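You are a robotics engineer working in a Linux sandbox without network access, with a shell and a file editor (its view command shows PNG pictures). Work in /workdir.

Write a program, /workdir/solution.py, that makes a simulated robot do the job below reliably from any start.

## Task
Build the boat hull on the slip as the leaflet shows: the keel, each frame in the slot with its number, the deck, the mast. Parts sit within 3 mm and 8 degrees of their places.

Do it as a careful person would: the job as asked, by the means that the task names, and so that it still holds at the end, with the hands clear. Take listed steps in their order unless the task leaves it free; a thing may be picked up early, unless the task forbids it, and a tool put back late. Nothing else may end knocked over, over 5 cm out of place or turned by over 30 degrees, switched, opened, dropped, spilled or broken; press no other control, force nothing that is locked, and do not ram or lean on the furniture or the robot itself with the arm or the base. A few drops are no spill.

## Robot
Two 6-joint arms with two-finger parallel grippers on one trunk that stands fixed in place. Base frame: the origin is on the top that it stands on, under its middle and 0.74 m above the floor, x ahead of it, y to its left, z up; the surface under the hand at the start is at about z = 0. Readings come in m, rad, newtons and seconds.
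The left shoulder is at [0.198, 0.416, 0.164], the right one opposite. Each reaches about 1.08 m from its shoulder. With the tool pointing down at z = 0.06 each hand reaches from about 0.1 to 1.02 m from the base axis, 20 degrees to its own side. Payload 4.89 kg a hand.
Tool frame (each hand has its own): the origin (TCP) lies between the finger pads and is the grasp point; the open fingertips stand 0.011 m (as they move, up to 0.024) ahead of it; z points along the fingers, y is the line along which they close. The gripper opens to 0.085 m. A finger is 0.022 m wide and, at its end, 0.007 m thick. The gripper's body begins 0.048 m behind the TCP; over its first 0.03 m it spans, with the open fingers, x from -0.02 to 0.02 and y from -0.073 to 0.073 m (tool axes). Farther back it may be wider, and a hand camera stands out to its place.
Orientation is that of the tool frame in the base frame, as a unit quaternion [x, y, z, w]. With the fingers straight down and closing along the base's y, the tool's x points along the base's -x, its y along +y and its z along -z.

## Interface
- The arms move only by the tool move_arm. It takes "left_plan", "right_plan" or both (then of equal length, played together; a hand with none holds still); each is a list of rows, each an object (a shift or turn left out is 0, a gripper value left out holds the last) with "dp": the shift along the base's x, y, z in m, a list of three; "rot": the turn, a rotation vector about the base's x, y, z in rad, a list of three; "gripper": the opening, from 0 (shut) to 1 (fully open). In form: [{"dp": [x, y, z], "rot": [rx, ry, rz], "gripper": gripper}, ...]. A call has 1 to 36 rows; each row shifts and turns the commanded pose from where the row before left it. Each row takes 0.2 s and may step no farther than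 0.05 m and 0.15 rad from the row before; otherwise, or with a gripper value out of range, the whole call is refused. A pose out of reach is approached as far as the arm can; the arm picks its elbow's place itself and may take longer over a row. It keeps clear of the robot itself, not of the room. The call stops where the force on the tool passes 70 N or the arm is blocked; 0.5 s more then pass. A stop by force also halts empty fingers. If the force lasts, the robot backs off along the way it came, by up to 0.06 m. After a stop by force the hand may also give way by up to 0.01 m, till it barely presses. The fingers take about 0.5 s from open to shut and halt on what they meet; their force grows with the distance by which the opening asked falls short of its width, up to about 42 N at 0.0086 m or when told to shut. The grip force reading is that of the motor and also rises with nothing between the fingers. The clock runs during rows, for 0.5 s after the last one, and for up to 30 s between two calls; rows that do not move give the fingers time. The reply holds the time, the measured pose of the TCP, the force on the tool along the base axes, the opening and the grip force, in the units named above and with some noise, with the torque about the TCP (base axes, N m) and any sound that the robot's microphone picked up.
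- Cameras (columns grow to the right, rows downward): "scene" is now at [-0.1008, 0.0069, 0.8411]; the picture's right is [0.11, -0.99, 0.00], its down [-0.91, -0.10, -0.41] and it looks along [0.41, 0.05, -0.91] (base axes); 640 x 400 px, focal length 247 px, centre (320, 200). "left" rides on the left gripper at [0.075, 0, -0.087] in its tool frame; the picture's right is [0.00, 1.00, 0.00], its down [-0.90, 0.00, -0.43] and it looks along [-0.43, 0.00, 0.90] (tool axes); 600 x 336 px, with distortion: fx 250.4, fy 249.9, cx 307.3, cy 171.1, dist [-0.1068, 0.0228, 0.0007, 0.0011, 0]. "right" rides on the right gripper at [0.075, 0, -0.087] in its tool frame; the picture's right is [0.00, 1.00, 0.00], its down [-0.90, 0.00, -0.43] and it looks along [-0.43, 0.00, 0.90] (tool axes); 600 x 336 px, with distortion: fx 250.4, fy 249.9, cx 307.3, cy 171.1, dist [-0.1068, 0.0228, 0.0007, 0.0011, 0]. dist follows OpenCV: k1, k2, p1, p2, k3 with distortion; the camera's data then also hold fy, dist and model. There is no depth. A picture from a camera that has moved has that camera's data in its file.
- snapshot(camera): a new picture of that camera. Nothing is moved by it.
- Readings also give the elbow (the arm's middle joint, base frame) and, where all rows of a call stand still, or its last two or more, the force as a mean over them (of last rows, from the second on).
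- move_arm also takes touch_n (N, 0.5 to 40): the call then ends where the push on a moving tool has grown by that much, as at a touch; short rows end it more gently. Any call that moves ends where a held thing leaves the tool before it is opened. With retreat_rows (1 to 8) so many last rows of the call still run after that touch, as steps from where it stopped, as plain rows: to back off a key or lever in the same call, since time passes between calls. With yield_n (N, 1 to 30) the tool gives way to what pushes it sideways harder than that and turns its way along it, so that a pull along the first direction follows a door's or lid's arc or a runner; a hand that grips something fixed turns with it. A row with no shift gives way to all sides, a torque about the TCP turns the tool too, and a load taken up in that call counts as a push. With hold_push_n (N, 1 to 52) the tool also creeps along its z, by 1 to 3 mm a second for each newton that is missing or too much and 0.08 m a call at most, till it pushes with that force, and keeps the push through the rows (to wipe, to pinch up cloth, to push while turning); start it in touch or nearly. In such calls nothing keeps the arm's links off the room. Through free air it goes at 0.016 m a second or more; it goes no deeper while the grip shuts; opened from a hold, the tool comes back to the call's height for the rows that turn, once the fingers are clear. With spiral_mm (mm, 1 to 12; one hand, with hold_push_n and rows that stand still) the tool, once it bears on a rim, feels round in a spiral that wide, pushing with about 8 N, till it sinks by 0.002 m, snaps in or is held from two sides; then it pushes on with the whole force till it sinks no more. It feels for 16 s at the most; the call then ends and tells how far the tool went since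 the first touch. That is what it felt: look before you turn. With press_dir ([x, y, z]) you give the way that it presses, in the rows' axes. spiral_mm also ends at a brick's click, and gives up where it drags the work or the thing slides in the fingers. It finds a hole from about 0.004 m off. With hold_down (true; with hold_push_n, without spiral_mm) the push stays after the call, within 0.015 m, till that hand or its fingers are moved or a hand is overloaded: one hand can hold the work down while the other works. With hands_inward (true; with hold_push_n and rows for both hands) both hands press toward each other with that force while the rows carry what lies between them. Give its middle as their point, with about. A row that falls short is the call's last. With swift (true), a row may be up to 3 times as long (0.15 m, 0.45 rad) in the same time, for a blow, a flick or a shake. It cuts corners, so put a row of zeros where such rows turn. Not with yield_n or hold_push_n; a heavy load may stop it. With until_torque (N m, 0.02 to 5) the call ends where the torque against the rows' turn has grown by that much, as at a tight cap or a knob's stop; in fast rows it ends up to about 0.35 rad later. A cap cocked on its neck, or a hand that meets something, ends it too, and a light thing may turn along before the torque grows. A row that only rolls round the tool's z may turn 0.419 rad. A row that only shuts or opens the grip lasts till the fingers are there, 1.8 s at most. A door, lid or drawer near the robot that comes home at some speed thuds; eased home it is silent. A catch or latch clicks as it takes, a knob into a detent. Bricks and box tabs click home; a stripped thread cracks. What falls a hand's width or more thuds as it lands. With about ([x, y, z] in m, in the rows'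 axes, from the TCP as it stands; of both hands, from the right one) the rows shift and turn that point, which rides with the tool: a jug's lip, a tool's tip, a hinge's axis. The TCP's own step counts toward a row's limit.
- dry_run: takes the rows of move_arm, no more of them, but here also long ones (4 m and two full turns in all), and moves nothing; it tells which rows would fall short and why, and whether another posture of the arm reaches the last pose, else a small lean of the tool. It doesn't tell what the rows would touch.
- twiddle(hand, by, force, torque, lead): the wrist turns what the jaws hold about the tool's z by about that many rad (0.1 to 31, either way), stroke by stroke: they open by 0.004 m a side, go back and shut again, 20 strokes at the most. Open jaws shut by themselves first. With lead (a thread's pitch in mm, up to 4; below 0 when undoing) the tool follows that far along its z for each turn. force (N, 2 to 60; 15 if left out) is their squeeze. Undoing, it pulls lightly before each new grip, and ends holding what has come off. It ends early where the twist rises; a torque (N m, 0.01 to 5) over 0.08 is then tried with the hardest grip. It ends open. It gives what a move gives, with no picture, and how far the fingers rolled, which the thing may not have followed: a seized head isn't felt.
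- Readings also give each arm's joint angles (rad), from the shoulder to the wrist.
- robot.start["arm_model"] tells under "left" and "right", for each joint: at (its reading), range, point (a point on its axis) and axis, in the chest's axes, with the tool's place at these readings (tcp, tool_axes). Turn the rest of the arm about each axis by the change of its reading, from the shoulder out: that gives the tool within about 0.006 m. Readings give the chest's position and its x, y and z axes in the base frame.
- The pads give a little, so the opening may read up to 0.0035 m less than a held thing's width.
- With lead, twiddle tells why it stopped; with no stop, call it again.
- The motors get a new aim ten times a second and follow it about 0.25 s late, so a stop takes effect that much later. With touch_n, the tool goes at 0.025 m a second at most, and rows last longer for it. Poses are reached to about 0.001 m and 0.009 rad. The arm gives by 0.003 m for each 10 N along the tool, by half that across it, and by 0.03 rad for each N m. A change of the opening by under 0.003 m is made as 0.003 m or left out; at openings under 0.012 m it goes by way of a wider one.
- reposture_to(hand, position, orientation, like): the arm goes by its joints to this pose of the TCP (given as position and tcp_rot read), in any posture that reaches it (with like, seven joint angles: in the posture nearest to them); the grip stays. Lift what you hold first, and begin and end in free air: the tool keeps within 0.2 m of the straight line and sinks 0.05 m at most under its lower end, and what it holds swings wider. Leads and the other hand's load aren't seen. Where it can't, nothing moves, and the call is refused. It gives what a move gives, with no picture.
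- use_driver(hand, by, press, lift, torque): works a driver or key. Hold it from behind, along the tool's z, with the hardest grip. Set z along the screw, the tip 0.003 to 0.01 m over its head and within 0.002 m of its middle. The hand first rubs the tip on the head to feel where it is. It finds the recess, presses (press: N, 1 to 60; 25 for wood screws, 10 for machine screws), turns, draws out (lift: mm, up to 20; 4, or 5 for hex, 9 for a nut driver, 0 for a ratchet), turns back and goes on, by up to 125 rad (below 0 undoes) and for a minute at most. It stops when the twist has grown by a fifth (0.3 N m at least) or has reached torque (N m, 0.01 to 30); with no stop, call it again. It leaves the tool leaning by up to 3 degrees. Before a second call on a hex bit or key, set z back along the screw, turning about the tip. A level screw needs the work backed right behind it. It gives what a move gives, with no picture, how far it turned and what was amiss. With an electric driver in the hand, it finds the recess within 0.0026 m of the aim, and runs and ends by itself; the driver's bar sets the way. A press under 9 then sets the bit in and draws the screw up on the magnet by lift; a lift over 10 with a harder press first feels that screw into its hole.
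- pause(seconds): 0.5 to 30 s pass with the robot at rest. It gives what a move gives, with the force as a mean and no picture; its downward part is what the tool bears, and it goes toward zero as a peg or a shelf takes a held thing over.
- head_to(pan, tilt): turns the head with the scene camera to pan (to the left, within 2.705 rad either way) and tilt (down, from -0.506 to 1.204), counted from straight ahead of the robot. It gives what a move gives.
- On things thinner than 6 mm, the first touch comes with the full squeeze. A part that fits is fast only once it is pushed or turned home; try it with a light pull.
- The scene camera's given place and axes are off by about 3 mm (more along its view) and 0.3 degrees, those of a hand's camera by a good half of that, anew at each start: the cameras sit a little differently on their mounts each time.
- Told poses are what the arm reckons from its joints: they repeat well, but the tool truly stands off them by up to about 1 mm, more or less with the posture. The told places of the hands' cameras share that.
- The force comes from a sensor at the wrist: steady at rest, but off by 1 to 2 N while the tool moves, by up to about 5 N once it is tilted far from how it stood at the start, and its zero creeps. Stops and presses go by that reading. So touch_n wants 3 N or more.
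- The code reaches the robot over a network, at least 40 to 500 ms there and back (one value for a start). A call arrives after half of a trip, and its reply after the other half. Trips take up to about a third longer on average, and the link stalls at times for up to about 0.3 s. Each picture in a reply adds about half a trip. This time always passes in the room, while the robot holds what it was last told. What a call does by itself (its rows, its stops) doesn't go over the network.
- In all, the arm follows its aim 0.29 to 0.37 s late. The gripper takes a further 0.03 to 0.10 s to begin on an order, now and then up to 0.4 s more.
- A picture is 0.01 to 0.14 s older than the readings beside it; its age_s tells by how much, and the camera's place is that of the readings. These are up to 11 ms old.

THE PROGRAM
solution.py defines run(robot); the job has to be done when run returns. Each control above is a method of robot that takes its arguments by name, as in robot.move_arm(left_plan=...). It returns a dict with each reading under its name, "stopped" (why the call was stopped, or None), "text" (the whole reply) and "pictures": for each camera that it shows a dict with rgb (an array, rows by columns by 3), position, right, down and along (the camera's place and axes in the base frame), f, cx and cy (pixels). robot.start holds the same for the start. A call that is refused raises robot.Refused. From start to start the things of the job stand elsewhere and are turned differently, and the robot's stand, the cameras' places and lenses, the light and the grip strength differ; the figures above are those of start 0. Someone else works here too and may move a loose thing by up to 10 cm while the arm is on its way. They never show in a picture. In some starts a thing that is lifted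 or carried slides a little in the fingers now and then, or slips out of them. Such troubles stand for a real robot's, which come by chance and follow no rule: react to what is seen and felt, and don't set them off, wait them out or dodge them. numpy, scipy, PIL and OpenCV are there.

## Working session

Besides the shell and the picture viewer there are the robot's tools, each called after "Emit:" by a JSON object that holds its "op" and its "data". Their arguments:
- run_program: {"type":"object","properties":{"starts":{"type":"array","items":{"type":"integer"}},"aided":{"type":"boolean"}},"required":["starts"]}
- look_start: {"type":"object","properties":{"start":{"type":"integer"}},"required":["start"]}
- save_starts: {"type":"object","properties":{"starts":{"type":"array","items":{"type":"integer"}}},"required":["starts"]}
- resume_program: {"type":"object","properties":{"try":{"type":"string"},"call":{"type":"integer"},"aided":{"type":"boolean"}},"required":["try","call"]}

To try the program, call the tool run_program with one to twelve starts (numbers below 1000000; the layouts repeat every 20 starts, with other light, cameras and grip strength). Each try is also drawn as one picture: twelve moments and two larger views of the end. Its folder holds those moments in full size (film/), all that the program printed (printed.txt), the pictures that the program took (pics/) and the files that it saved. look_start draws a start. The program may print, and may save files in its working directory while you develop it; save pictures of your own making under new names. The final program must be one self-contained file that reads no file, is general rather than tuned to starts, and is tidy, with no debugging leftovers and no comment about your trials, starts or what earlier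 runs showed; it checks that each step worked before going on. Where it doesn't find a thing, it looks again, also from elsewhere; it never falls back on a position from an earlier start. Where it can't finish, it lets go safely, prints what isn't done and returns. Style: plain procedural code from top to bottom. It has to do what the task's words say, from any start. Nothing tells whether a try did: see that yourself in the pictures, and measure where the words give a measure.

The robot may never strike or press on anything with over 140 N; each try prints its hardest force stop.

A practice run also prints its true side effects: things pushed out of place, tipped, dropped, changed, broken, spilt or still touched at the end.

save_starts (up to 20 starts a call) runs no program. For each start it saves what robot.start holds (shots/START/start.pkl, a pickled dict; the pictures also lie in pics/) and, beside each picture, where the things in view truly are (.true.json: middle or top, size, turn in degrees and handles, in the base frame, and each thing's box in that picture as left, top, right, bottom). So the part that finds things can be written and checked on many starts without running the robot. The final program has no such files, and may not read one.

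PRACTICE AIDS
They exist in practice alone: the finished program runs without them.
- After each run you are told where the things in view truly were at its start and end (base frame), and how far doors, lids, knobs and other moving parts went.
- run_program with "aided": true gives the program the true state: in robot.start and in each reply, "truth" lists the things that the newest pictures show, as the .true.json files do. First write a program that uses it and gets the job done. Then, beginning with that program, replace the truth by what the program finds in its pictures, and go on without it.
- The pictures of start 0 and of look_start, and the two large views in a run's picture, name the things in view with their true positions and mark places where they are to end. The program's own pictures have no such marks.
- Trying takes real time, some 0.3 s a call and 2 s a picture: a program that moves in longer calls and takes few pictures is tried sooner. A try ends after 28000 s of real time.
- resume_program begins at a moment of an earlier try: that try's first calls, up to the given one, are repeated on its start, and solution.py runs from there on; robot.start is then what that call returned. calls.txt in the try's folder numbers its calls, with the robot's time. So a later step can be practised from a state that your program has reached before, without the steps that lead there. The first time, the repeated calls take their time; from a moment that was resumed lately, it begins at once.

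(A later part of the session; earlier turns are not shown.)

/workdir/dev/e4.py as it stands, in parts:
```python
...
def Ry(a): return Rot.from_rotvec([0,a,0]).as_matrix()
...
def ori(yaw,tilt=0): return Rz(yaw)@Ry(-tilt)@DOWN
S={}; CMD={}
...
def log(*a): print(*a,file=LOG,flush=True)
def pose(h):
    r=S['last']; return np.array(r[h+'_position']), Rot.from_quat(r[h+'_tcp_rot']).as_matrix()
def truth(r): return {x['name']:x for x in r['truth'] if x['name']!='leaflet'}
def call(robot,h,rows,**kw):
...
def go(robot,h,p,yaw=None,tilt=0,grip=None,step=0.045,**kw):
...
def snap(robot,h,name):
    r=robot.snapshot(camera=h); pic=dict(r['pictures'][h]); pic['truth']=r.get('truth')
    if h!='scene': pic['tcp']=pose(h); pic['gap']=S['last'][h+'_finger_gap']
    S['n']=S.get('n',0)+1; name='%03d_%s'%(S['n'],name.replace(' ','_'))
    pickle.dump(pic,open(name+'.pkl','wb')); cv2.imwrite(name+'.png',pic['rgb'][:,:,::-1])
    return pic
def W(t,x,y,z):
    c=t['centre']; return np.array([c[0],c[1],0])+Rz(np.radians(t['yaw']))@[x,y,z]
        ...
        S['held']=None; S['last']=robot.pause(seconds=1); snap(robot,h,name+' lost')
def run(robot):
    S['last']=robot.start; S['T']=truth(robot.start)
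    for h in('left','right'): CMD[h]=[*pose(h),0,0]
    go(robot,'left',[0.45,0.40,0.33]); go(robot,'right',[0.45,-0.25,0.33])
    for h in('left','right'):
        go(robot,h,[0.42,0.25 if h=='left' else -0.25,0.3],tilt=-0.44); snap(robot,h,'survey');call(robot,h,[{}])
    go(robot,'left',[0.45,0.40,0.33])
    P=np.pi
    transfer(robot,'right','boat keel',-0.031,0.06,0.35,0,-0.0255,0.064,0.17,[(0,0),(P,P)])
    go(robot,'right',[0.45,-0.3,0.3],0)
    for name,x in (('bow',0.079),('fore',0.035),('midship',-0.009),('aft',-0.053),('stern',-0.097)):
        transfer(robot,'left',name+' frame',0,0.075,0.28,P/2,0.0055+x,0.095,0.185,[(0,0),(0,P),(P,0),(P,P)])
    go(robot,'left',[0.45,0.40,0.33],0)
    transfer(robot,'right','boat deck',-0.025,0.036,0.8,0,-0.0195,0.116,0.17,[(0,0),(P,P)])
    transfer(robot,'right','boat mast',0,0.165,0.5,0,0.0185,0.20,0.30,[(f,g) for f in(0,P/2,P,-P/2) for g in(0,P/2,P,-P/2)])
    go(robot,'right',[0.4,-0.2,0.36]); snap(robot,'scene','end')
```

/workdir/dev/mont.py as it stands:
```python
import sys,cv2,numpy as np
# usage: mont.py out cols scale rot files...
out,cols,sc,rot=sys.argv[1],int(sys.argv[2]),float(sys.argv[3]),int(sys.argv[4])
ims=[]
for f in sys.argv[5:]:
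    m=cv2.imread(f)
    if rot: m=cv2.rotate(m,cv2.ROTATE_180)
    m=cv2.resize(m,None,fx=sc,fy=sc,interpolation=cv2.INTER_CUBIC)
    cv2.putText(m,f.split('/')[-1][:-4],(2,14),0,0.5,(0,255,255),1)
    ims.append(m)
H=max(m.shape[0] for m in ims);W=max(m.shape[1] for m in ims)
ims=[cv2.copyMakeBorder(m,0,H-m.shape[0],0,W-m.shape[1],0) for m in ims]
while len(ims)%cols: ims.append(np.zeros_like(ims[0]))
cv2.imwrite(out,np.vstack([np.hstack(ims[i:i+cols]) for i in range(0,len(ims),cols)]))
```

View /workdir/tmp/a.png

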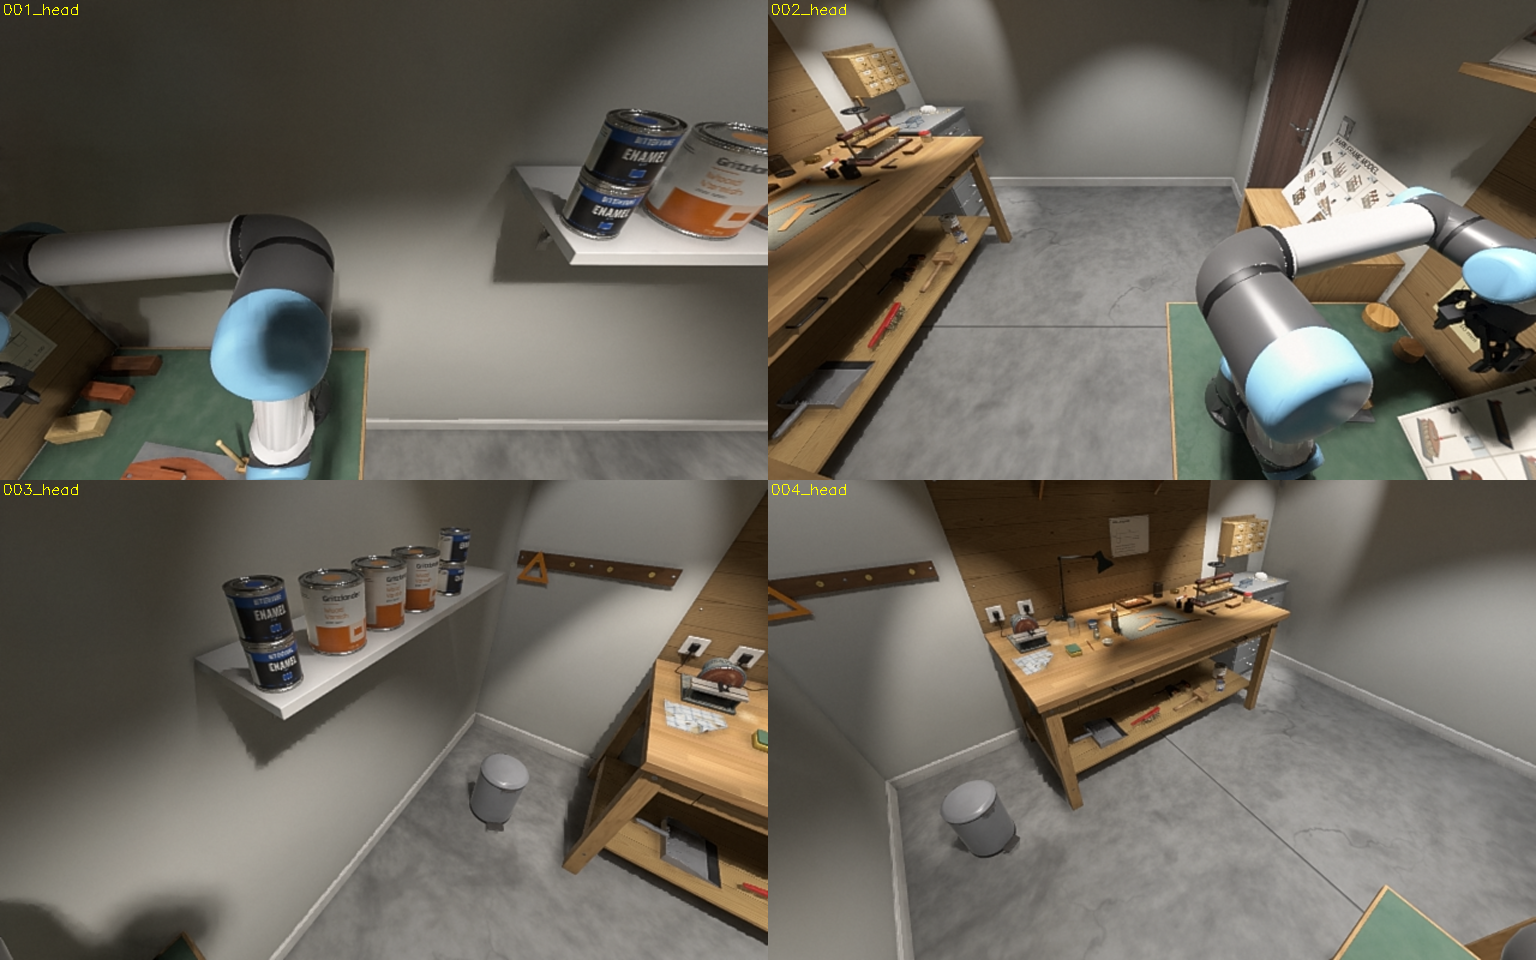

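```bash
cd /workdir
python3 - <<'EOF'
s=open('/workdir/dev/e4.py').read()
s=s[:s.index('def run(robot)')]+'''
def dry(robot,h,wps,tag):
    p0,R0=CMD[h][:2];rows=[]
    for p,R in wps:
        rows.append({'dp':list(map(float,np.array(p)-p0)),'rot':list(map(float,Rot.from_matrix(R@R0.T).as_rotvec()))});p0,R0=np.array(p),R
    r=robot.dry_run(**{h+'_plan':rows})
    log(tag,r['text'][:170])
def Rx(a): return Rot.from_rotvec([a,0,0]).as_matrix()
def goR(robot,h,p,R,grip=None):
    p0,R0=CMD[h][:2];dp=np.array(p)-p0;rv=Rot.from_matrix(R@R0.T).as_rotvec()
    n=int(max(1,np.ceil(np.linalg.norm(dp)/0.045),np.ceil(np.linalg.norm(rv)/0.14)))
    row={'dp':list(map(float,dp/n)),'rot':list(map(float,rv/n))}
    if grip is not None: row['gripper']=grip
    CMD[h][:2]=np.array(p,float),R
    r=call(robot,h,[row]*n); log('at',r[h+'_position'],r[h+'_joint angles'],r[h+'_elbow'],[l for l in r['text'].split('\\n') if 'short' in l or 'joint' not in l and '[' not in l and 'finger' not in l])
CAM=np.array([0.075,0,-0.087]); ALONG=np.array([-0.4287,0,0.9034])
def look(robot,h,target,yaw,tilt,dist,name):
    R=ori(yaw,tilt)
    go(robot,h,np.array(target)-R@ALONG*dist-R@CAM,yaw,tilt); S['last']=robot.pause(seconds=0.5)
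    return snap(robot,h,name)
def run(robot):
    S['last']=robot.start; S['T']=truth(robot.start)
    for h in('left','right'): CMD[h]=[*pose(h),0,0]
    go(robot,'left',[0.45,0.40,0.33]); go(robot,'right',[0.45,-0.25,0.33])
    for x in(0.212,0.258):
      for yaw,sg in((1.55,1),(-1.59,-1)):
        for lean in(-0.8,0.3,0.5,0.7,0.9,1.1):
            R=ori(yaw,sg*lean)
            dry(robot,'left',[([0.4,0.38,0.2],R),([x,0.42,0.15],R),([x,0.42,0.075],R)],'x %.3f yaw %.1f lean %.1f'%(x,yaw,lean))
    f=dict(centre=[0.304,0.435],yaw=-1.0)
    look(robot,'left',W(f,0.04,0,0.03),0,0,0.25,'rack')
    look(robot,'left',W(f,0.05,0,0.03),0.6,0.3,0.25,'rack')
    look(robot,'left',W(f,0.05,0,0.03),1.2,0.4,0.25,'rack')
    look(robot,'left',W(f,0.05,0,0.03),1.55,0.2,0.22,'rack')
    look(robot,'left',W(f,0.06,0,0.03),-0.5,0,0.25,'rack')
    look(robot,'left',W(f,0.05,0,0.03),-1.55,-0.44,0.22,'rack')
    go(robot,'left',[0.4,0.3,0.25],0)
    for g in(1,0.85,0.7,0.5,0.25,0):
        go(robot,'left',[0.37,0.24,0.04],0,grip=g)
        r=go(robot,'left',[0.37,0.24,0.0],touch_n=4); log('touch',g,r['left_finger_gap'],r['left_position'],r['left_wrist_force'])
        go(robot,'left',[0.37,0.24,0.04],0)
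    go(robot,'left',[0.38,0.15,0.2],np.pi/2)
    look(robot,'right',[0.38,0.15,0.25],np.pi/2,1.0,0.27,'grip0')
    for g in(0.3,0.7,1):
        call(robot,'left',[{'gripper':g}]);snap(robot,'right','grip%.1f'%g)
    go(robot,'left',[0.38,0.15,0.2],0);snap(robot,'right','gripside')
    go(robot,'left',[0.4,0.3,0.3],0,grip=0.25);go(robot,'right',[0.4,-0.2,0.3],0,grip=0.7)
    A=Rx(np.pi/4)@ori(0); c=np.array([0.38,0.0,0.25])
    goR(robot,'right',c-A[:,2]*0.015,A)
    up=Rx(-np.pi/4)@np.array([0,0,1.]); 
    for dx,lean in((-0.044,0),(0.044,0),(-0.024,0),(0.035,0.5),(-0.035,-0.5)):
        B=Rx(-np.pi/4)@Ry(lean)@ori(0)
        p=c+up*0.034+[dx,0,0]
        dry(robot,'left',[(p-B[:,2]*0.08,B),(p,B)],'hand-over %.3f %.1f'%(dx,lean))
    B=Rx(-np.pi/4)@Ry(0.5)@ori(0);p=c+up*0.034+[0.035,0,0]
    goR(robot,'left',p-B[:,2]*0.08,B);goR(robot,'left',p,B)
    snap(robot,'scene','ho');snap(robot,'left','ho');snap(robot,'right','ho')
'''
open('/workdir/solution.py','w').write(s); open('/workdir/dev/e5.py','w').write(s)
EOF
```

```text
(no output)
```

Emit:
{"op": "run_program", "data": {"starts": [0], "aided": true}}

```text
start 0: the program ran to its end; ended at 77 s after 88 calls; force stops 0; side effects: none; picture: runs/008_start0/film.png
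truly, at the start (base frame, m): building slip middle [0.254, 0.055, 0.025], turned 21.0 degrees; boat keel middle [0.311, -0.145, 0.051], turned -8.0 degrees; bow frame middle [0.35, 0.434, 0.038], turned -91.0 degrees; fore frame middle [0.212, 0.436, 0.038], turned -91.0 degrees; midship frame middle [0.396, 0.434, 0.038], turned -91.0 degrees; aft frame middle [0.304, 0.435, 0.038], turned -91.0 degrees; stern frame middle [0.258, 0.435, 0.038], turned -91.0 degrees; boat deck middle [0.296, -0.236, 0.021], turned 172.0 degrees; boat mast middle [0.165, -0.272, 0.099], turned -98.0 degrees; leaflet middle [0.566, 0.163, 0.133], turned -95.0 degrees; leaflet middle [0.519, 1.035, 0.303], turned -90.0 degrees; keel and deck board middle [0.301, -0.21, 0.017], turned -98.0 degrees
truly, at the end (base frame, m): building slip middle [0.254, 0.055, 0.025], turned 21.0 degrees; boat keel middle [0.311, -0.145, 0.051], turned -8.0 degrees; bow frame middle [0.35, 0.434, 0.038], turned -91.0 degrees; fore frame middle [0.212, 0.436, 0.038], turned -91.0 degrees; midship frame middle [0.396, 0.434, 0.038], turned -91.0 degrees; aft frame middle [0.304, 0.435, 0.038], turned -91.0 degrees; stern frame middle [0.258, 0.435, 0.038], turned -91.0 degrees; boat deck middle [0.296, -0.236, 0.021], turned 172.0 degrees; boat mast middle [0.165, -0.272, 0.099], turned -98.0 degrees; leaflet middle [0.566, 0.163, 0.133], turned -95.0 degrees; keel and deck board middle [0.301, -0.21, 0.017], turned -98.0 degrees
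```

```bash
cd /workdir && ls runs/008_start0 && cat runs/008_start0/log.txt | cut -c1-260
```

```text
001_rack.pkl
001_rack.png
002_rack.pkl
002_rack.png
003_rack.pkl
003_rack.png
004_rack.pkl
004_rack.png
005_rack.pkl
005_rack.png
006_rack.pkl
006_rack.png
007_grip0.pkl
007_grip0.png
008_grip0.3.pkl
008_grip0.3.png
009_grip0.7.pkl
009_grip0.7.png
010_grip1.0.pkl
010_grip1.0.png
011_gripside.pkl
011_gripside.png
012_ho.pkl
012_ho.png
013_ho.pkl
013_ho.png
014_ho.pkl
014_ho.png
calls.txt
film
film.png
log.txt
pics
printed.txt
solution.py
x 0.212 yaw 1.6 lean -0.8 left hand would fall short: row 2, 3 (row 2: the arm would meet the robot's body; short by 0.099 m and 0.0 rad; no clear posture reaches the last pose from here; it does 
x 0.212 yaw 1.6 lean 0.3 left hand would fall short: row 2, 3 (row 2: the arm would meet the robot's body; short by 0.014 m and 0.0 rad; no clear posture reaches the last pose from here; it does 
x 0.212 yaw 1.6 lean 0.5 left hand would fall short: row 2, 3 (row 2: the arm would meet the robot's body; short by 0.008 m and 0.0 rad; no clear posture reaches the last pose from here; it does 
x 0.212 yaw 1.6 lean 0.7 left hand would fall short: row 2, 3 (row 2: the arm would meet the robot's body; short by 0.003 m and 0.0 rad; no clear posture reaches the last pose from here; it does 
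x 0.212 yaw 1.6 lean 0.9 left hand would fall short: row 3 (row 3: the arm would meet the robot's body; short by 0.069 m and 0.0 rad; no clear posture reaches the last pose from here; it does wit
x 0.212 yaw 1.6 lean 1.1 left hand would fall short: row 3 (row 3: the arm would meet the robot's body; short by 0.07 m and 0.0 rad; no clear posture reaches the last pose from here; it does with
x 0.212 yaw -1.6 lean -0.8 left hand would fall short: row 2, 3 (row 2: the arm would meet the robot's body; short by 0.099 m and 0.0 rad; no clear posture reaches the last pose from here; it does 
x 0.212 yaw -1.6 lean 0.3 left hand would fall short: row 2, 3 (row 2: the arm would meet the robot's body; short by 0.014 m and 0.0 rad; no clear posture reaches the last pose from here; it does 
x 0.212 yaw -1.6 lean 0.5 left hand would fall short: row 2, 3 (row 2: the arm would meet the robot's body; short by 0.008 m and 0.0 rad; no clear posture reaches the last pose from here; it does 
x 0.212 yaw -1.6 lean 0.7 left hand would fall short: row 2, 3 (row 2: the arm would meet the robot's body; short by 0.003 m and 0.0 rad; no clear posture reaches the last pose from here; it does 
x 0.212 yaw -1.6 lean 0.9 left hand would fall short: row 3 (row 3: the arm would meet the robot's body; short by 0.075 m and 0.0 rad; no clear posture reaches the last pose from here; it does wit
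x 0.212 yaw -1.6 lean 1.1 left hand would fall short: row 3 (row 3: the arm would meet the robot's body; short by 0.069 m and 0.0 rad; no clear posture reaches the last pose from here; it does wit
x 0.258 yaw 1.6 lean -0.8 left hand would fall short: row 2, 3 (row 2: the arm would meet the robot's body; short by 0.052 m and 0.0 rad; no clear posture reaches the last pose from here; it does 
x 0.258 yaw 1.6 lean 0.3 left hand would fall short: row 3 (row 3: the arm would meet the robot's body; short by 0.014 m and 0.0 rad; no clear posture reaches the last pose from here; it does wit
x 0.258 yaw 1.6 lean 0.5 left hand would fall short: row 3 (row 3: the arm would meet the robot's body; short by 0.014 m and 0.0 rad; no clear posture reaches the last pose from here; it does wit
x 0.258 yaw 1.6 lean 0.7 left hand would fall short: row 3 (row 3: the arm would meet the robot's body; short by 0.005 m and 0.0 rad; no clear posture reaches the last pose from here; it does wit
x 0.258 yaw 1.6 lean 0.9 every row is in reach
x 0.258 yaw 1.6 lean 1.1 every row is in reach
x 0.258 yaw -1.6 lean -0.8 left hand would fall short: row 2, 3 (row 2: the arm would meet the robot's body; short by 0.052 m and 0.0 rad; no clear posture reaches the last pose from here; it does 
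x 0.258 yaw -1.6 lean 0.3 left hand would fall short: row 3 (row 3: the arm would meet the robot's body; short by 0.014 m and 0.0 rad; no clear posture reaches the last pose from here; it does wit
x 0.258 yaw -1.6 lean 0.5 left hand would fall short: row 3 (row 3: the arm would meet the robot's body; short by 0.014 m and 0.0 rad; no clear posture reaches the last pose from here; it does wit
x 0.258 yaw -1.6 lean 0.7 left hand would fall short: row 3 (row 3: the arm would meet the robot's body; short by 0.003 m and 0.0 rad; no clear posture reaches the last pose from here; it does wit
x 0.258 yaw -1.6 lean 0.9 every row is in reach
x 0.258 yaw -1.6 lean 1.1 every row is in reach
  STOP stopped in row 1 (left hand): the force on the tool changed by as much as was asked; the commanded pose now lies on the row's line, as far along as the tool got | []
touch 1 0.0851 [0.3701, 0.2397, 0.0107] [-0.1, -0.7, 1.0]
  STOP stopped in row 1 (left hand): the force on the tool changed by as much as was asked; the commanded pose now lies on the row's line, as far along as the tool got | []
touch 0.85 0.0725 [0.3699, 0.2397, 0.0155] [0.0, 0.2, 1.9]
  STOP stopped in row 1 (left hand): the force on the tool changed by as much as was asked; the commanded pose now lies on the row's line, as far along as the tool got | []
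touch 0.7 0.0592 [0.3702, 0.2401, 0.0192] [-0.6, -0.7, 1.8]
  STOP stopped in row 1 (left hand): the force on the tool changed by as much as was asked; the commanded pose now lies on the row's line, as far along as the tool got | []
touch 0.5 0.0425 [0.3695, 0.2402, 0.0221] [-0.4, -0.3, 1.3]
  STOP stopped in row 1 (left hand): the force on the tool changed by as much as was asked; the commanded pose now lies on the row's line, as far along as the tool got | []
touch 0.25 0.0211 [0.3708, 0.2401, 0.0241] [0.2, 0.1, 1.3]
  STOP stopped in row 1 (left hand): the force on the tool changed by as much as was asked; the commanded pose now lies on the row's line, as far along as the tool got | []
touch 0 0.0 [0.3693, 0.2399, 0.0239] [0.3, -0.4, 1.1]
at [0.38, -0.0091, 0.261] [0.302, -0.159, 0.0, 2.204, 2.332, 0.833, 0.414] [-0.0069, -0.4329, 0.5841] ['t: 73.4']
hand-over -0.044 0.0 every row is in reach
hand-over 0.044 0.0 every row is in reach
hand-over -0.024 0.0 every row is in reach
hand-over 0.035 0.5 every row is in reach
hand-over -0.035 -0.5 every row is in reach
at [0.4533, 0.0738, 0.3234] [0.122, 0.136, 0.0, 1.58, 1.145, 0.84, -0.319] [0.116, 0.4058, 0.5851] ['t: 75.7']
at [0.4138, 0.0242, 0.2733] [0.229, 0.12, 0.0, 1.747, 1.381, 0.784, -0.195] [0.108, 0.4021, 0.5859] ['t: 76.8']
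```

```bash
cd /workdir && cat dev/fitgeo.py && cat dev/g1.py && cat dev/geo.py && cat dev/mont.py
```

```text
# development tool: parametric edge fit
import numpy as np, cv2
from geo import *
from scipy.ndimage import map_coordinates
def loft(a,b):
    a=np.array(a,float)/1000;b=np.array(b,float)/1000;n=len(a)
    if np.cross(a,np.roll(a,-1,0)).sum(0)@(b-a).mean(0)<0: a=a[::-1];b=b[::-1]
    return [a[::-1],b]+[np.array([a[i],a[(i+1)%n],b[(i+1)%n],b[i]]) for i in range(n)]
def prism(prof,axis,lo,hi):
    return loft(np.insert(np.array(prof,float),axis,lo,1),np.insert(np.array(prof,float),axis,hi,1))
def rectp(x0,x1,y0,y1): return [(x0,y0),(x1,y0),(x1,y1),(x0,y1)]
def box(x0,x1,y0,y1,z0,z1): return prism(rectp(x0,x1,y0,y1),2,z0,z1)
def mesh(faces):
    A=np.vstack(faces);B=np.vstack([np.roll(f,-1,0) for f in faces]);F=np.concatenate([[i]*len(f) for i,f in enumerate(faces)])
    O=np.array([f[0] for f in faces]); N=np.array([np.cross(f-f[0],np.roll(f,-1,0)-f[0]).sum(0) for f in faces]);N/=np.linalg.norm(N,axis=1)[:,None]+1e-15
    return dict(A=A,B=B,F=F,O=O,N=N)
def cast(m,c,D):
    a=m['A']-c;b=m['B']-c;o=m['O'][m['F']]-c
    s1=D@np.cross(o,a).T>0;s2=D@np.cross(a,b).T>0;s3=D@np.cross(b,o).T>0
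    ok=np.linalg.norm(np.cross(a-o,b-o),axis=1)>1e-12
    w=((s1&s2&s3).astype(np.int8)-(~s1&~s2&~s3))*ok
    w=np.add.reduceat(w,np.searchsorted(m['F'],np.arange(len(m['O']))),axis=1)
    t=((m['O']-c)*m['N']).sum(1)/(D@m['N'].T+1e-15)
    t=np.where((w!=0)&(t>0),t,np.inf)
    return t.min(1),t.argmin(1)
def fixcam(pic,d):
    R=np.array([pic['right'],pic['down'],pic['along']]).T
    u,_,vt=np.linalg.svd(R);R=u@vt
    q=dict(pic);q['position']=pic['position']+R@d[:3]/1000
    R=R@Rot.from_rotvec(np.array(d[3:6])/1000).as_matrix()
    q['right'],q['down'],q['along']=R.T
    return q
FING=np.zeros((336,600),np.uint8)
cv2.fillPoly(FING,[np.array([(0,336),(0,300),(120,270),(160,250),(180,225),(195,200),(222,200),(232,240),(205,310),(215,322),(385,322),(395,310),(388,240),(394,200),(422,200),(455,255),(500,265),(600,300),(600,336)])],1)
def samples(m,pic,spacing=4,contour_only=False):
    c=pic['position'];front=((m['O']-c)*m['N']).sum(1)<0
    idx=np.nonzero(front[m['F']])[0]
    L=np.linalg.norm(project(pic,m['A'][idx])-project(pic,m['B'][idx]),axis=1)
    n=np.where(L<3,0,np.clip(L/spacing,1,60)).astype(int)
    e=np.repeat(idx,n);t=np.concatenate([(np.arange(k)+.5)/k for k in n])
    P=m['A'][e]+t[:,None]*(m['B'][e]-m['A'][e])
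    d=P-c; z=d@pic['along']; 
    q=project(pic,P);k=(z>0.02)&(np.abs(d@pic['right'])<1.6*z)&(np.abs(d@pic['down'])<z)&(q[:,0]>8)&(q[:,0]<592)&(q[:,1]>8)&(q[:,1]<328)
    k[k]&=FING[q[k,1].astype(int),q[k,0].astype(int)]==0
    e,t,P,q,d=e[k],t[k],P[k],q[k],d[k]
    T=(m['B']-m['A'])[e];T/=np.linalg.norm(T,axis=1)[:,None]
    out=np.cross(T,d);out/=np.linalg.norm(out,axis=1)[:,None];out*=np.sign((out*np.cross(T,m['N'][m['F'][e]])).sum(1))[:,None]
    px=np.linalg.norm(d,axis=1)[:,None]/250
    ti,fi=cast(m,c,d-out*px*1.6);to,fo=cast(m,c,d+out*px*1.6)
    k=(fi==m['F'][e])&np.isfinite(ti)&(to>0.985)&(~np.isfinite(to)|(np.abs((m['N'][fi]*m['N'][fo]).sum(1))<0.9)|(to>1.03))
    if contour_only: k&=to>1.02
    nn=project(pic,P+T*1e-4)-q;nn=np.stack([nn[:,1],-nn[:,0]],1);nn/=np.linalg.norm(nn,axis=1)[:,None]
    return e[k],t[k],q[k],nn[k]
def measure(pic,q,n,rng):
    img=pic['rgb'].astype(np.float32); s=np.arange(-rng-1,rng+1.01,0.25)
    pr=0
    for a in(-1,0,1):
        xy=(q[:,None]+s[None,:,None]*n[:,None]+a*np.stack([n[:,1],-n[:,0]],1)[:,None]).astype(np.float32)
        pr=pr+cv2.remap(img,xy[...,0],xy[...,1],cv2.INTER_CUBIC)/3
    g=np.linalg.norm(pr[:,6:]-pr[:,:-6],axis=2);s=s[3:-3]
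    i=(g*np.exp(-0.5*(s/rng*1.2)**2)).argmax(1);r=np.arange(len(i))
    for _ in range(4):
        i=np.clip(i,1,len(s)-2);i=i+(g[r,i+1]>g[r,i]).astype(int)-(g[r,i-1]>np.maximum(g[r,i],g[r,i+1]))
    ok=(i>0)&(i<len(s)-1);i=np.clip(i,1,len(s)-2)
    a,b,c=g[r,i-1],g[r,i],g[r,i+1]
    return s[i]+0.25*np.clip(0.5*(a-c)/(a-2*b+c-1e-6),-1,1), np.clip((b-12)/30,0,1)*ok
def fit(par,sig,build,pics,rngs=(5,4,3,2,2,1.5,1.5),contour_only=False,viewsig=(0.25,0.3)):
    # par: dict of values ; sig: dict of prior sigmas for free ones ; build(par,i)->faces in the world
    par=dict(par);par0=dict(par);free=list(sig);nv=len(pics);V=np.zeros((nv,3))
    cam=lambda p,i,v: fixcam(pics[i],np.array([p['c%d'%j] for j in range(6)])+np.r_[v,0,0,0])
    for rng in rngs:
        Js=[];rs=[];ws=[]
        per=getattr(build,'perview',False)
        ms=None
        for i in range(nv):
            if per or ms is None:
                m=mesh(build(par,i));ms=[]
                for k in free:
                    p=dict(par);p[k]+=0.02;ms.append((p,m if k[0]=='c' and k[1:].isdigit() else mesh(build(p,i))))
            pc=cam(par,i,V[i]);e,t,q,n=samples(m,pc,contour_only=contour_only)
            if not len(e): continue
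            r,w=measure(pc,q,n,rng)
            J=np.zeros((len(e),len(free)+3*nv))
            pts=lambda m:m['A'][e]+t[:,None]*(m['B'][e]-m['A'][e])
            for j,(p,m2) in enumerate(ms): J[:,j]=((project(cam(p,i,V[i]),pts(m2))-q)*n).sum(1)/0.02
            for j in range(3): J[:,len(free)+3*i+j]=((project(cam(par,i,V[i]+0.02*np.eye(3)[j]),pts(m))-q)*n).sum(1)/0.02
            Js.append(J);rs.append(r);ws.append(w)
        J=np.vstack(Js);r=np.concatenate(rs);w0=np.concatenate(ws)
        sg=np.r_[[sig[k] for k in free],[viewsig[0]]*(3*nv)];x0=np.r_[[par0[k]-par[k] for k in free],-V.ravel()]
        x=np.zeros(J.shape[1])
        for it in range(8):
            w=w0/(1+((r-J@x)/(0.25*rng))**2)**2/0.6**2
            H=J.T@(J*w[:,None])+np.diag(1/sg**2);x=np.linalg.solve(H,J.T@(w*r)+x0/sg**2)
        for j,k in enumerate(free): par[k]+=x[j]
        V+=x[len(free):].reshape(nv,3)
    sd=np.sqrt(np.diag(np.linalg.inv(H)))
    print('n',len(r),'median|r|',np.median(np.abs(r-J@x)[w0>0.5]))
    print(', '.join('%s=%.2f(%.2f)'%(k,par[k],sd[j]) for j,k in enumerate(free)))
    return par,[cam(par,i,V[i]) for i in range(nv)]
def overlay(m,pc,sc=3):
    im=cv2.resize(pc['rgb'][:,:,::-1],None,fx=sc,fy=sc,interpolation=cv2.INTER_CUBIC)
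    im=(255*(im/255.)**0.7).astype(np.uint8)
    e,t,q,n=samples(m,pc,spacing=2)
    for p in q: cv2.circle(im,tuple(((p+.5)*sc*16-8).astype(int)),14,(255,0,0),-1,cv2.LINE_AA,4)
    return im
def place(faces,x,y,z,yaw,pitch=0,roll=0):
    R=Rot.from_euler('ZYX',[yaw,pitch,roll],degrees=True).as_matrix()
    return [f@R.T+np.array([x,y,z])/1000 for f in faces]
from fitgeo import *
import glob
R='/workdir/runs/004_start19/'
P=dict(c0=0,c1=0,c2=0,c3=0,c4=0,c5=0,sx=351,sy=1,sa=-106,pz=12,rx0=-131,rx1=78,ry=18.3,rg=3.3,rc=5.8,rz=24,rzc=20,
 px0=-154,px1=-145.5,pw=15,pc=-148,pcz=44,bx0=107,bx1=135,bw=15,bz0=22,bx2=127,bz1=40,
 kx=366,ky=-214,ka=0,kz=8,top=56,sb=36,sh=76,s0=-96,sp=44,sw=3.25,cw=5.5,cz=53,h0=-124,h1=-120,h2=105,h3=108,b1x=137,b1z=50,b2x=122,b2z=27,b3x=100,b3z=8,b4x=75,b4z=1,b5x=60,
 t0=-133.5,t1=122,tw=6,tz=80,tt=3.5,ty=1,mx=14,mw=10,mz0=26,mz1=58,hx0=-95,hx1=55,hw=15,hy=11,hz=13,hy2=9.5,
 dx=435,dy=-357,da=161,dz=8,dt=4,q0=-76,q1=-4,qw=18,qz=22,q2=-74,q3=-6,qw2=16,ds0=-136,ds1=119,dsw=6.5,dsy=3.5,dh=12,dhr=5.6)
DX=[-149,-125,-100,-75,-55,-35,-15,5,25,50,80,110,143,149];DW=[22,30,37.5,44,48,50.3,51,49.5,45.5,38,28,17.5,5,2]
for i,w in enumerate(DW): P['w%d'%i]=w
def slip(p):
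    f=box(-155,155,-45,45,0,p['pz'])
    for s in(-1,1): f+=prism([(s*p['rg'],p['pz']),(s*p['ry'],p['pz']),(s*p['ry'],p['rz']),(s*p['rc'],p['rz']),(s*p['rg'],p['rzc'])],0,p['rx0'],p['rx1'])
    f+=prism([(p['px0'],p['pz']),(p['px1'],p['pz']),(p['px1'],p['pcz']),(p['pc'],50),(p['px0'],50)],1,-p['pw'],p['pw'])
    f+=prism([(p['bx0'],p['pz']),(p['bx1'],p['pz']),(p['bx1'],p['bz1']),(p['bx2'],p['bz1']),(p['bx0'],p['bz0'])],1,-p['bw'],p['bw'])
    return f
def keel(p):
    pr=[(-145,0),(-145,p['sh']),(p['h0'],p['sh']),(p['h1'],p['top'])]
    for i in range(5):
        x=p['s0']+i*p['sp'];pr+=[(x-p['cw'],p['top']),(x-p['sw'],p['cz']),(x-p['sw'],p['sb']),(x+p['sw'],p['sb']),(x+p['sw'],p['cz']),(x+p['cw'],p['top'])]
    pr+=[(p['h2'],p['top']),(p['h3'],p['sh']),(145,p['sh']),(p['b1x'],p['b1z']),(p['b2x'],p['b2z']),(p['b3x'],p['b3z']),(p['b4x'],p['b4z']),(p['b5x'],0)]
    f=prism(pr,1,-3,3)
    for x in(p['t0'],p['t1']):
        f+=box(x-p['tw'],x+p['tw'],-3,3,p['sh'],p['tz'])
        f+=loft(np.insert(np.array(rectp(x-p['tw'],x+p['tw'],-3,3),float),2,p['tz'],1),np.insert(np.array(rectp(x-p['tt'],x+p['tt'],-p['ty'],p['ty']),float),2,85,1))
    f+=box(p['mx']-p['mw'],p['mx']+p['mw'],-p['mw'],p['mw'],p['mz0'],p['mz1'])
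    return f
def holders(p):
    f=[]
    for x in(p['hx0'],p['hx1']):
        for s in(-1,1): f+=prism([(s*3.3,0),(s*p['hy'],0),(s*p['hy2'],p['hz']),(s*3.3,p['hz'])],0,x-p['hw'],x+p['hw'])
    return f
def deck(p):
    w=[p['w%d'%i] for i in range(len(DX))]
    f=prism([(x,-y) for x,y in zip(DX,w)]+[(x,y) for x,y in zip(DX,w)][::-1],2,0,p['dt'])
    f+=box(p['q2'],p['q3'],-p['qw2'],p['qw2'],p['dt'],p['qz'])+box(p['q0'],p['q1'],-p['qw'],p['qw'],p['qz'],25)
    for x in(p['ds0'],p['ds1']): f+=box(x-p['dsw'],x+p['dsw'],-p['dsy'],p['dsy'],p['dt'],p['dt']+0.01)
    return f
def build(p,i): return place(slip(p),p['sx'],p['sy'],0,p['sa'])+place(keel(p)+holders(p),p['kx'],p['ky'],p['kz'],p['ka'])+place(deck(p),p['dx'],p['dy'],p['dz'],p['da'])
if __name__=='__main__':
    names=sorted(glob.glob(R+'slip*.pkl')+glob.glob(R+'keel*.pkl')+glob.glob(R+'deck*.pkl'))
    pics=[load(n) for n in names]
    sig={k:2. for k in P};sig.update(c3=4,c4=4,c5=4,sa=.5,ka=.5,da=.5,kz=0.1,dz=0.1)
    for k in ['b1z','b2z','b3x','b4x','b5x']: sig[k]=0.7
    par,cams=fit(P,sig,build,pics,rngs=(4,3,3,2,2,1.5,1.5))
    pickle.dump((par,cams,names),open('/workdir/tmp/g1.pkl','wb'))
    m=mesh(build(par,0))
    sel=[i for i,n in enumerate(names) if any(s in n for s in['keel_side2','slip_side1'])]
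    cv2.imwrite('/workdir/tmp/a.png',np.vstack([overlay(m,cams[i])[200:800] for i in sel]))
import numpy as np, cv2, pickle
from scipy.spatial.transform import Rotation as Rot
def Rz(a): return Rot.from_rotvec([0,0,a]).as_matrix()
def load(f): return pickle.load(open(f,'rb'))
def project(pic,P):
    d=np.asarray(P,float)-pic['position']
    z=d@pic['along']; x=d@pic['right']/z; y=d@pic['down']/z
    if 'dist' in pic:
        k1,k2,p1,p2,k3=pic['dist']; r2=x*x+y*y; g=1+r2*(k1+r2*(k2+r2*k3))
        x,y=x*g+2*p1*x*y+p2*(r2+2*x*x), y*g+p1*(r2+2*y*y)+2*p2*x*y
    return np.stack([pic['f']*x+pic['cx'],pic.get('fy',pic['f'])*y+pic['cy']],-1)
def rect(pic,o,u,v,ur,vr,ppm=6,grid=10,gain=1.0):
    # plane through o, axes u (right), v (up); ranges in mm
    us=(np.arange(int((ur[1]-ur[0])*ppm))/ppm+ur[0])/1000; vs=(vr[1]-np.arange(int((vr[1]-vr[0])*ppm))/ppm)/1000
    P=np.array(o)+us[None,:,None]*np.array(u)+vs[:,None,None]*np.array(v)
    q=project(pic,P).astype(np.float32)
    im=cv2.remap(pic['rgb'][:,:,::-1].copy(),q[...,0],q[...,1],cv2.INTER_CUBIC)
    im=(255*(im/255.)**(1/gain)).astype(np.uint8)
    if grid:
        ov=im.copy()
        for a in range(int(np.ceil(ur[0]/grid))*grid,int(ur[1]),grid):
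            x=int(round((a-ur[0])*ppm)); cv2.line(ov,(x,0),(x,im.shape[0]),(255,255,0),1)
        for a in range(int(np.ceil(vr[0]/grid))*grid,int(vr[1]),grid):
            y=int(round((vr[1]-a)*ppm)); cv2.line(ov,(0,y),(im.shape[1],y),(255,255,0),1)
        im=cv2.addWeighted(im,0.65,ov,0.35,0)
        for a in range(int(np.ceil(ur[0]/grid))*grid,int(ur[1]),grid):
            cv2.putText(im,str(a),(int((a-ur[0])*ppm)+1,10),0,0.35,(0,255,255),1)
        for a in range(int(np.ceil(vr[0]/grid))*grid,int(vr[1]),grid):
            cv2.putText(im,str(a),(1,int((vr[1]-a)*ppm)-1),0,0.35,(0,255,255),1)
    return im
import sys,cv2,numpy as np
# usage: mont.py out cols scale rot files...
out,cols,sc,rot=sys.argv[1],int(sys.argv[2]),float(sys.argv[3]),int(sys.argv[4])
ims=[]
for f in sys.argv[5:]:
    m=cv2.imread(f)
    if rot: m=cv2.rotate(m,cv2.ROTATE_180)
    m=cv2.resize(m,None,fx=sc,fy=sc,interpolation=cv2.INTER_CUBIC)
    cv2.putText(m,f.split('/')[-1][:-4],(2,14),0,0.5,(0,255,255),1)
    ims.append(m)
H=max(m.shape[0] for m in ims);W=max(m.shape[1] for m in ims)
ims=[cv2.copyMakeBorder(m,0,H-m.shape[0],0,W-m.shape[1],0) for m in ims]
while len(ims)%cols: ims.append(np.zeros_like(ims[0]))
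cv2.imwrite(out,np.vstack([np.hstack(ims[i:i+cols]) for i in range(0,len(ims),cols)]))
```

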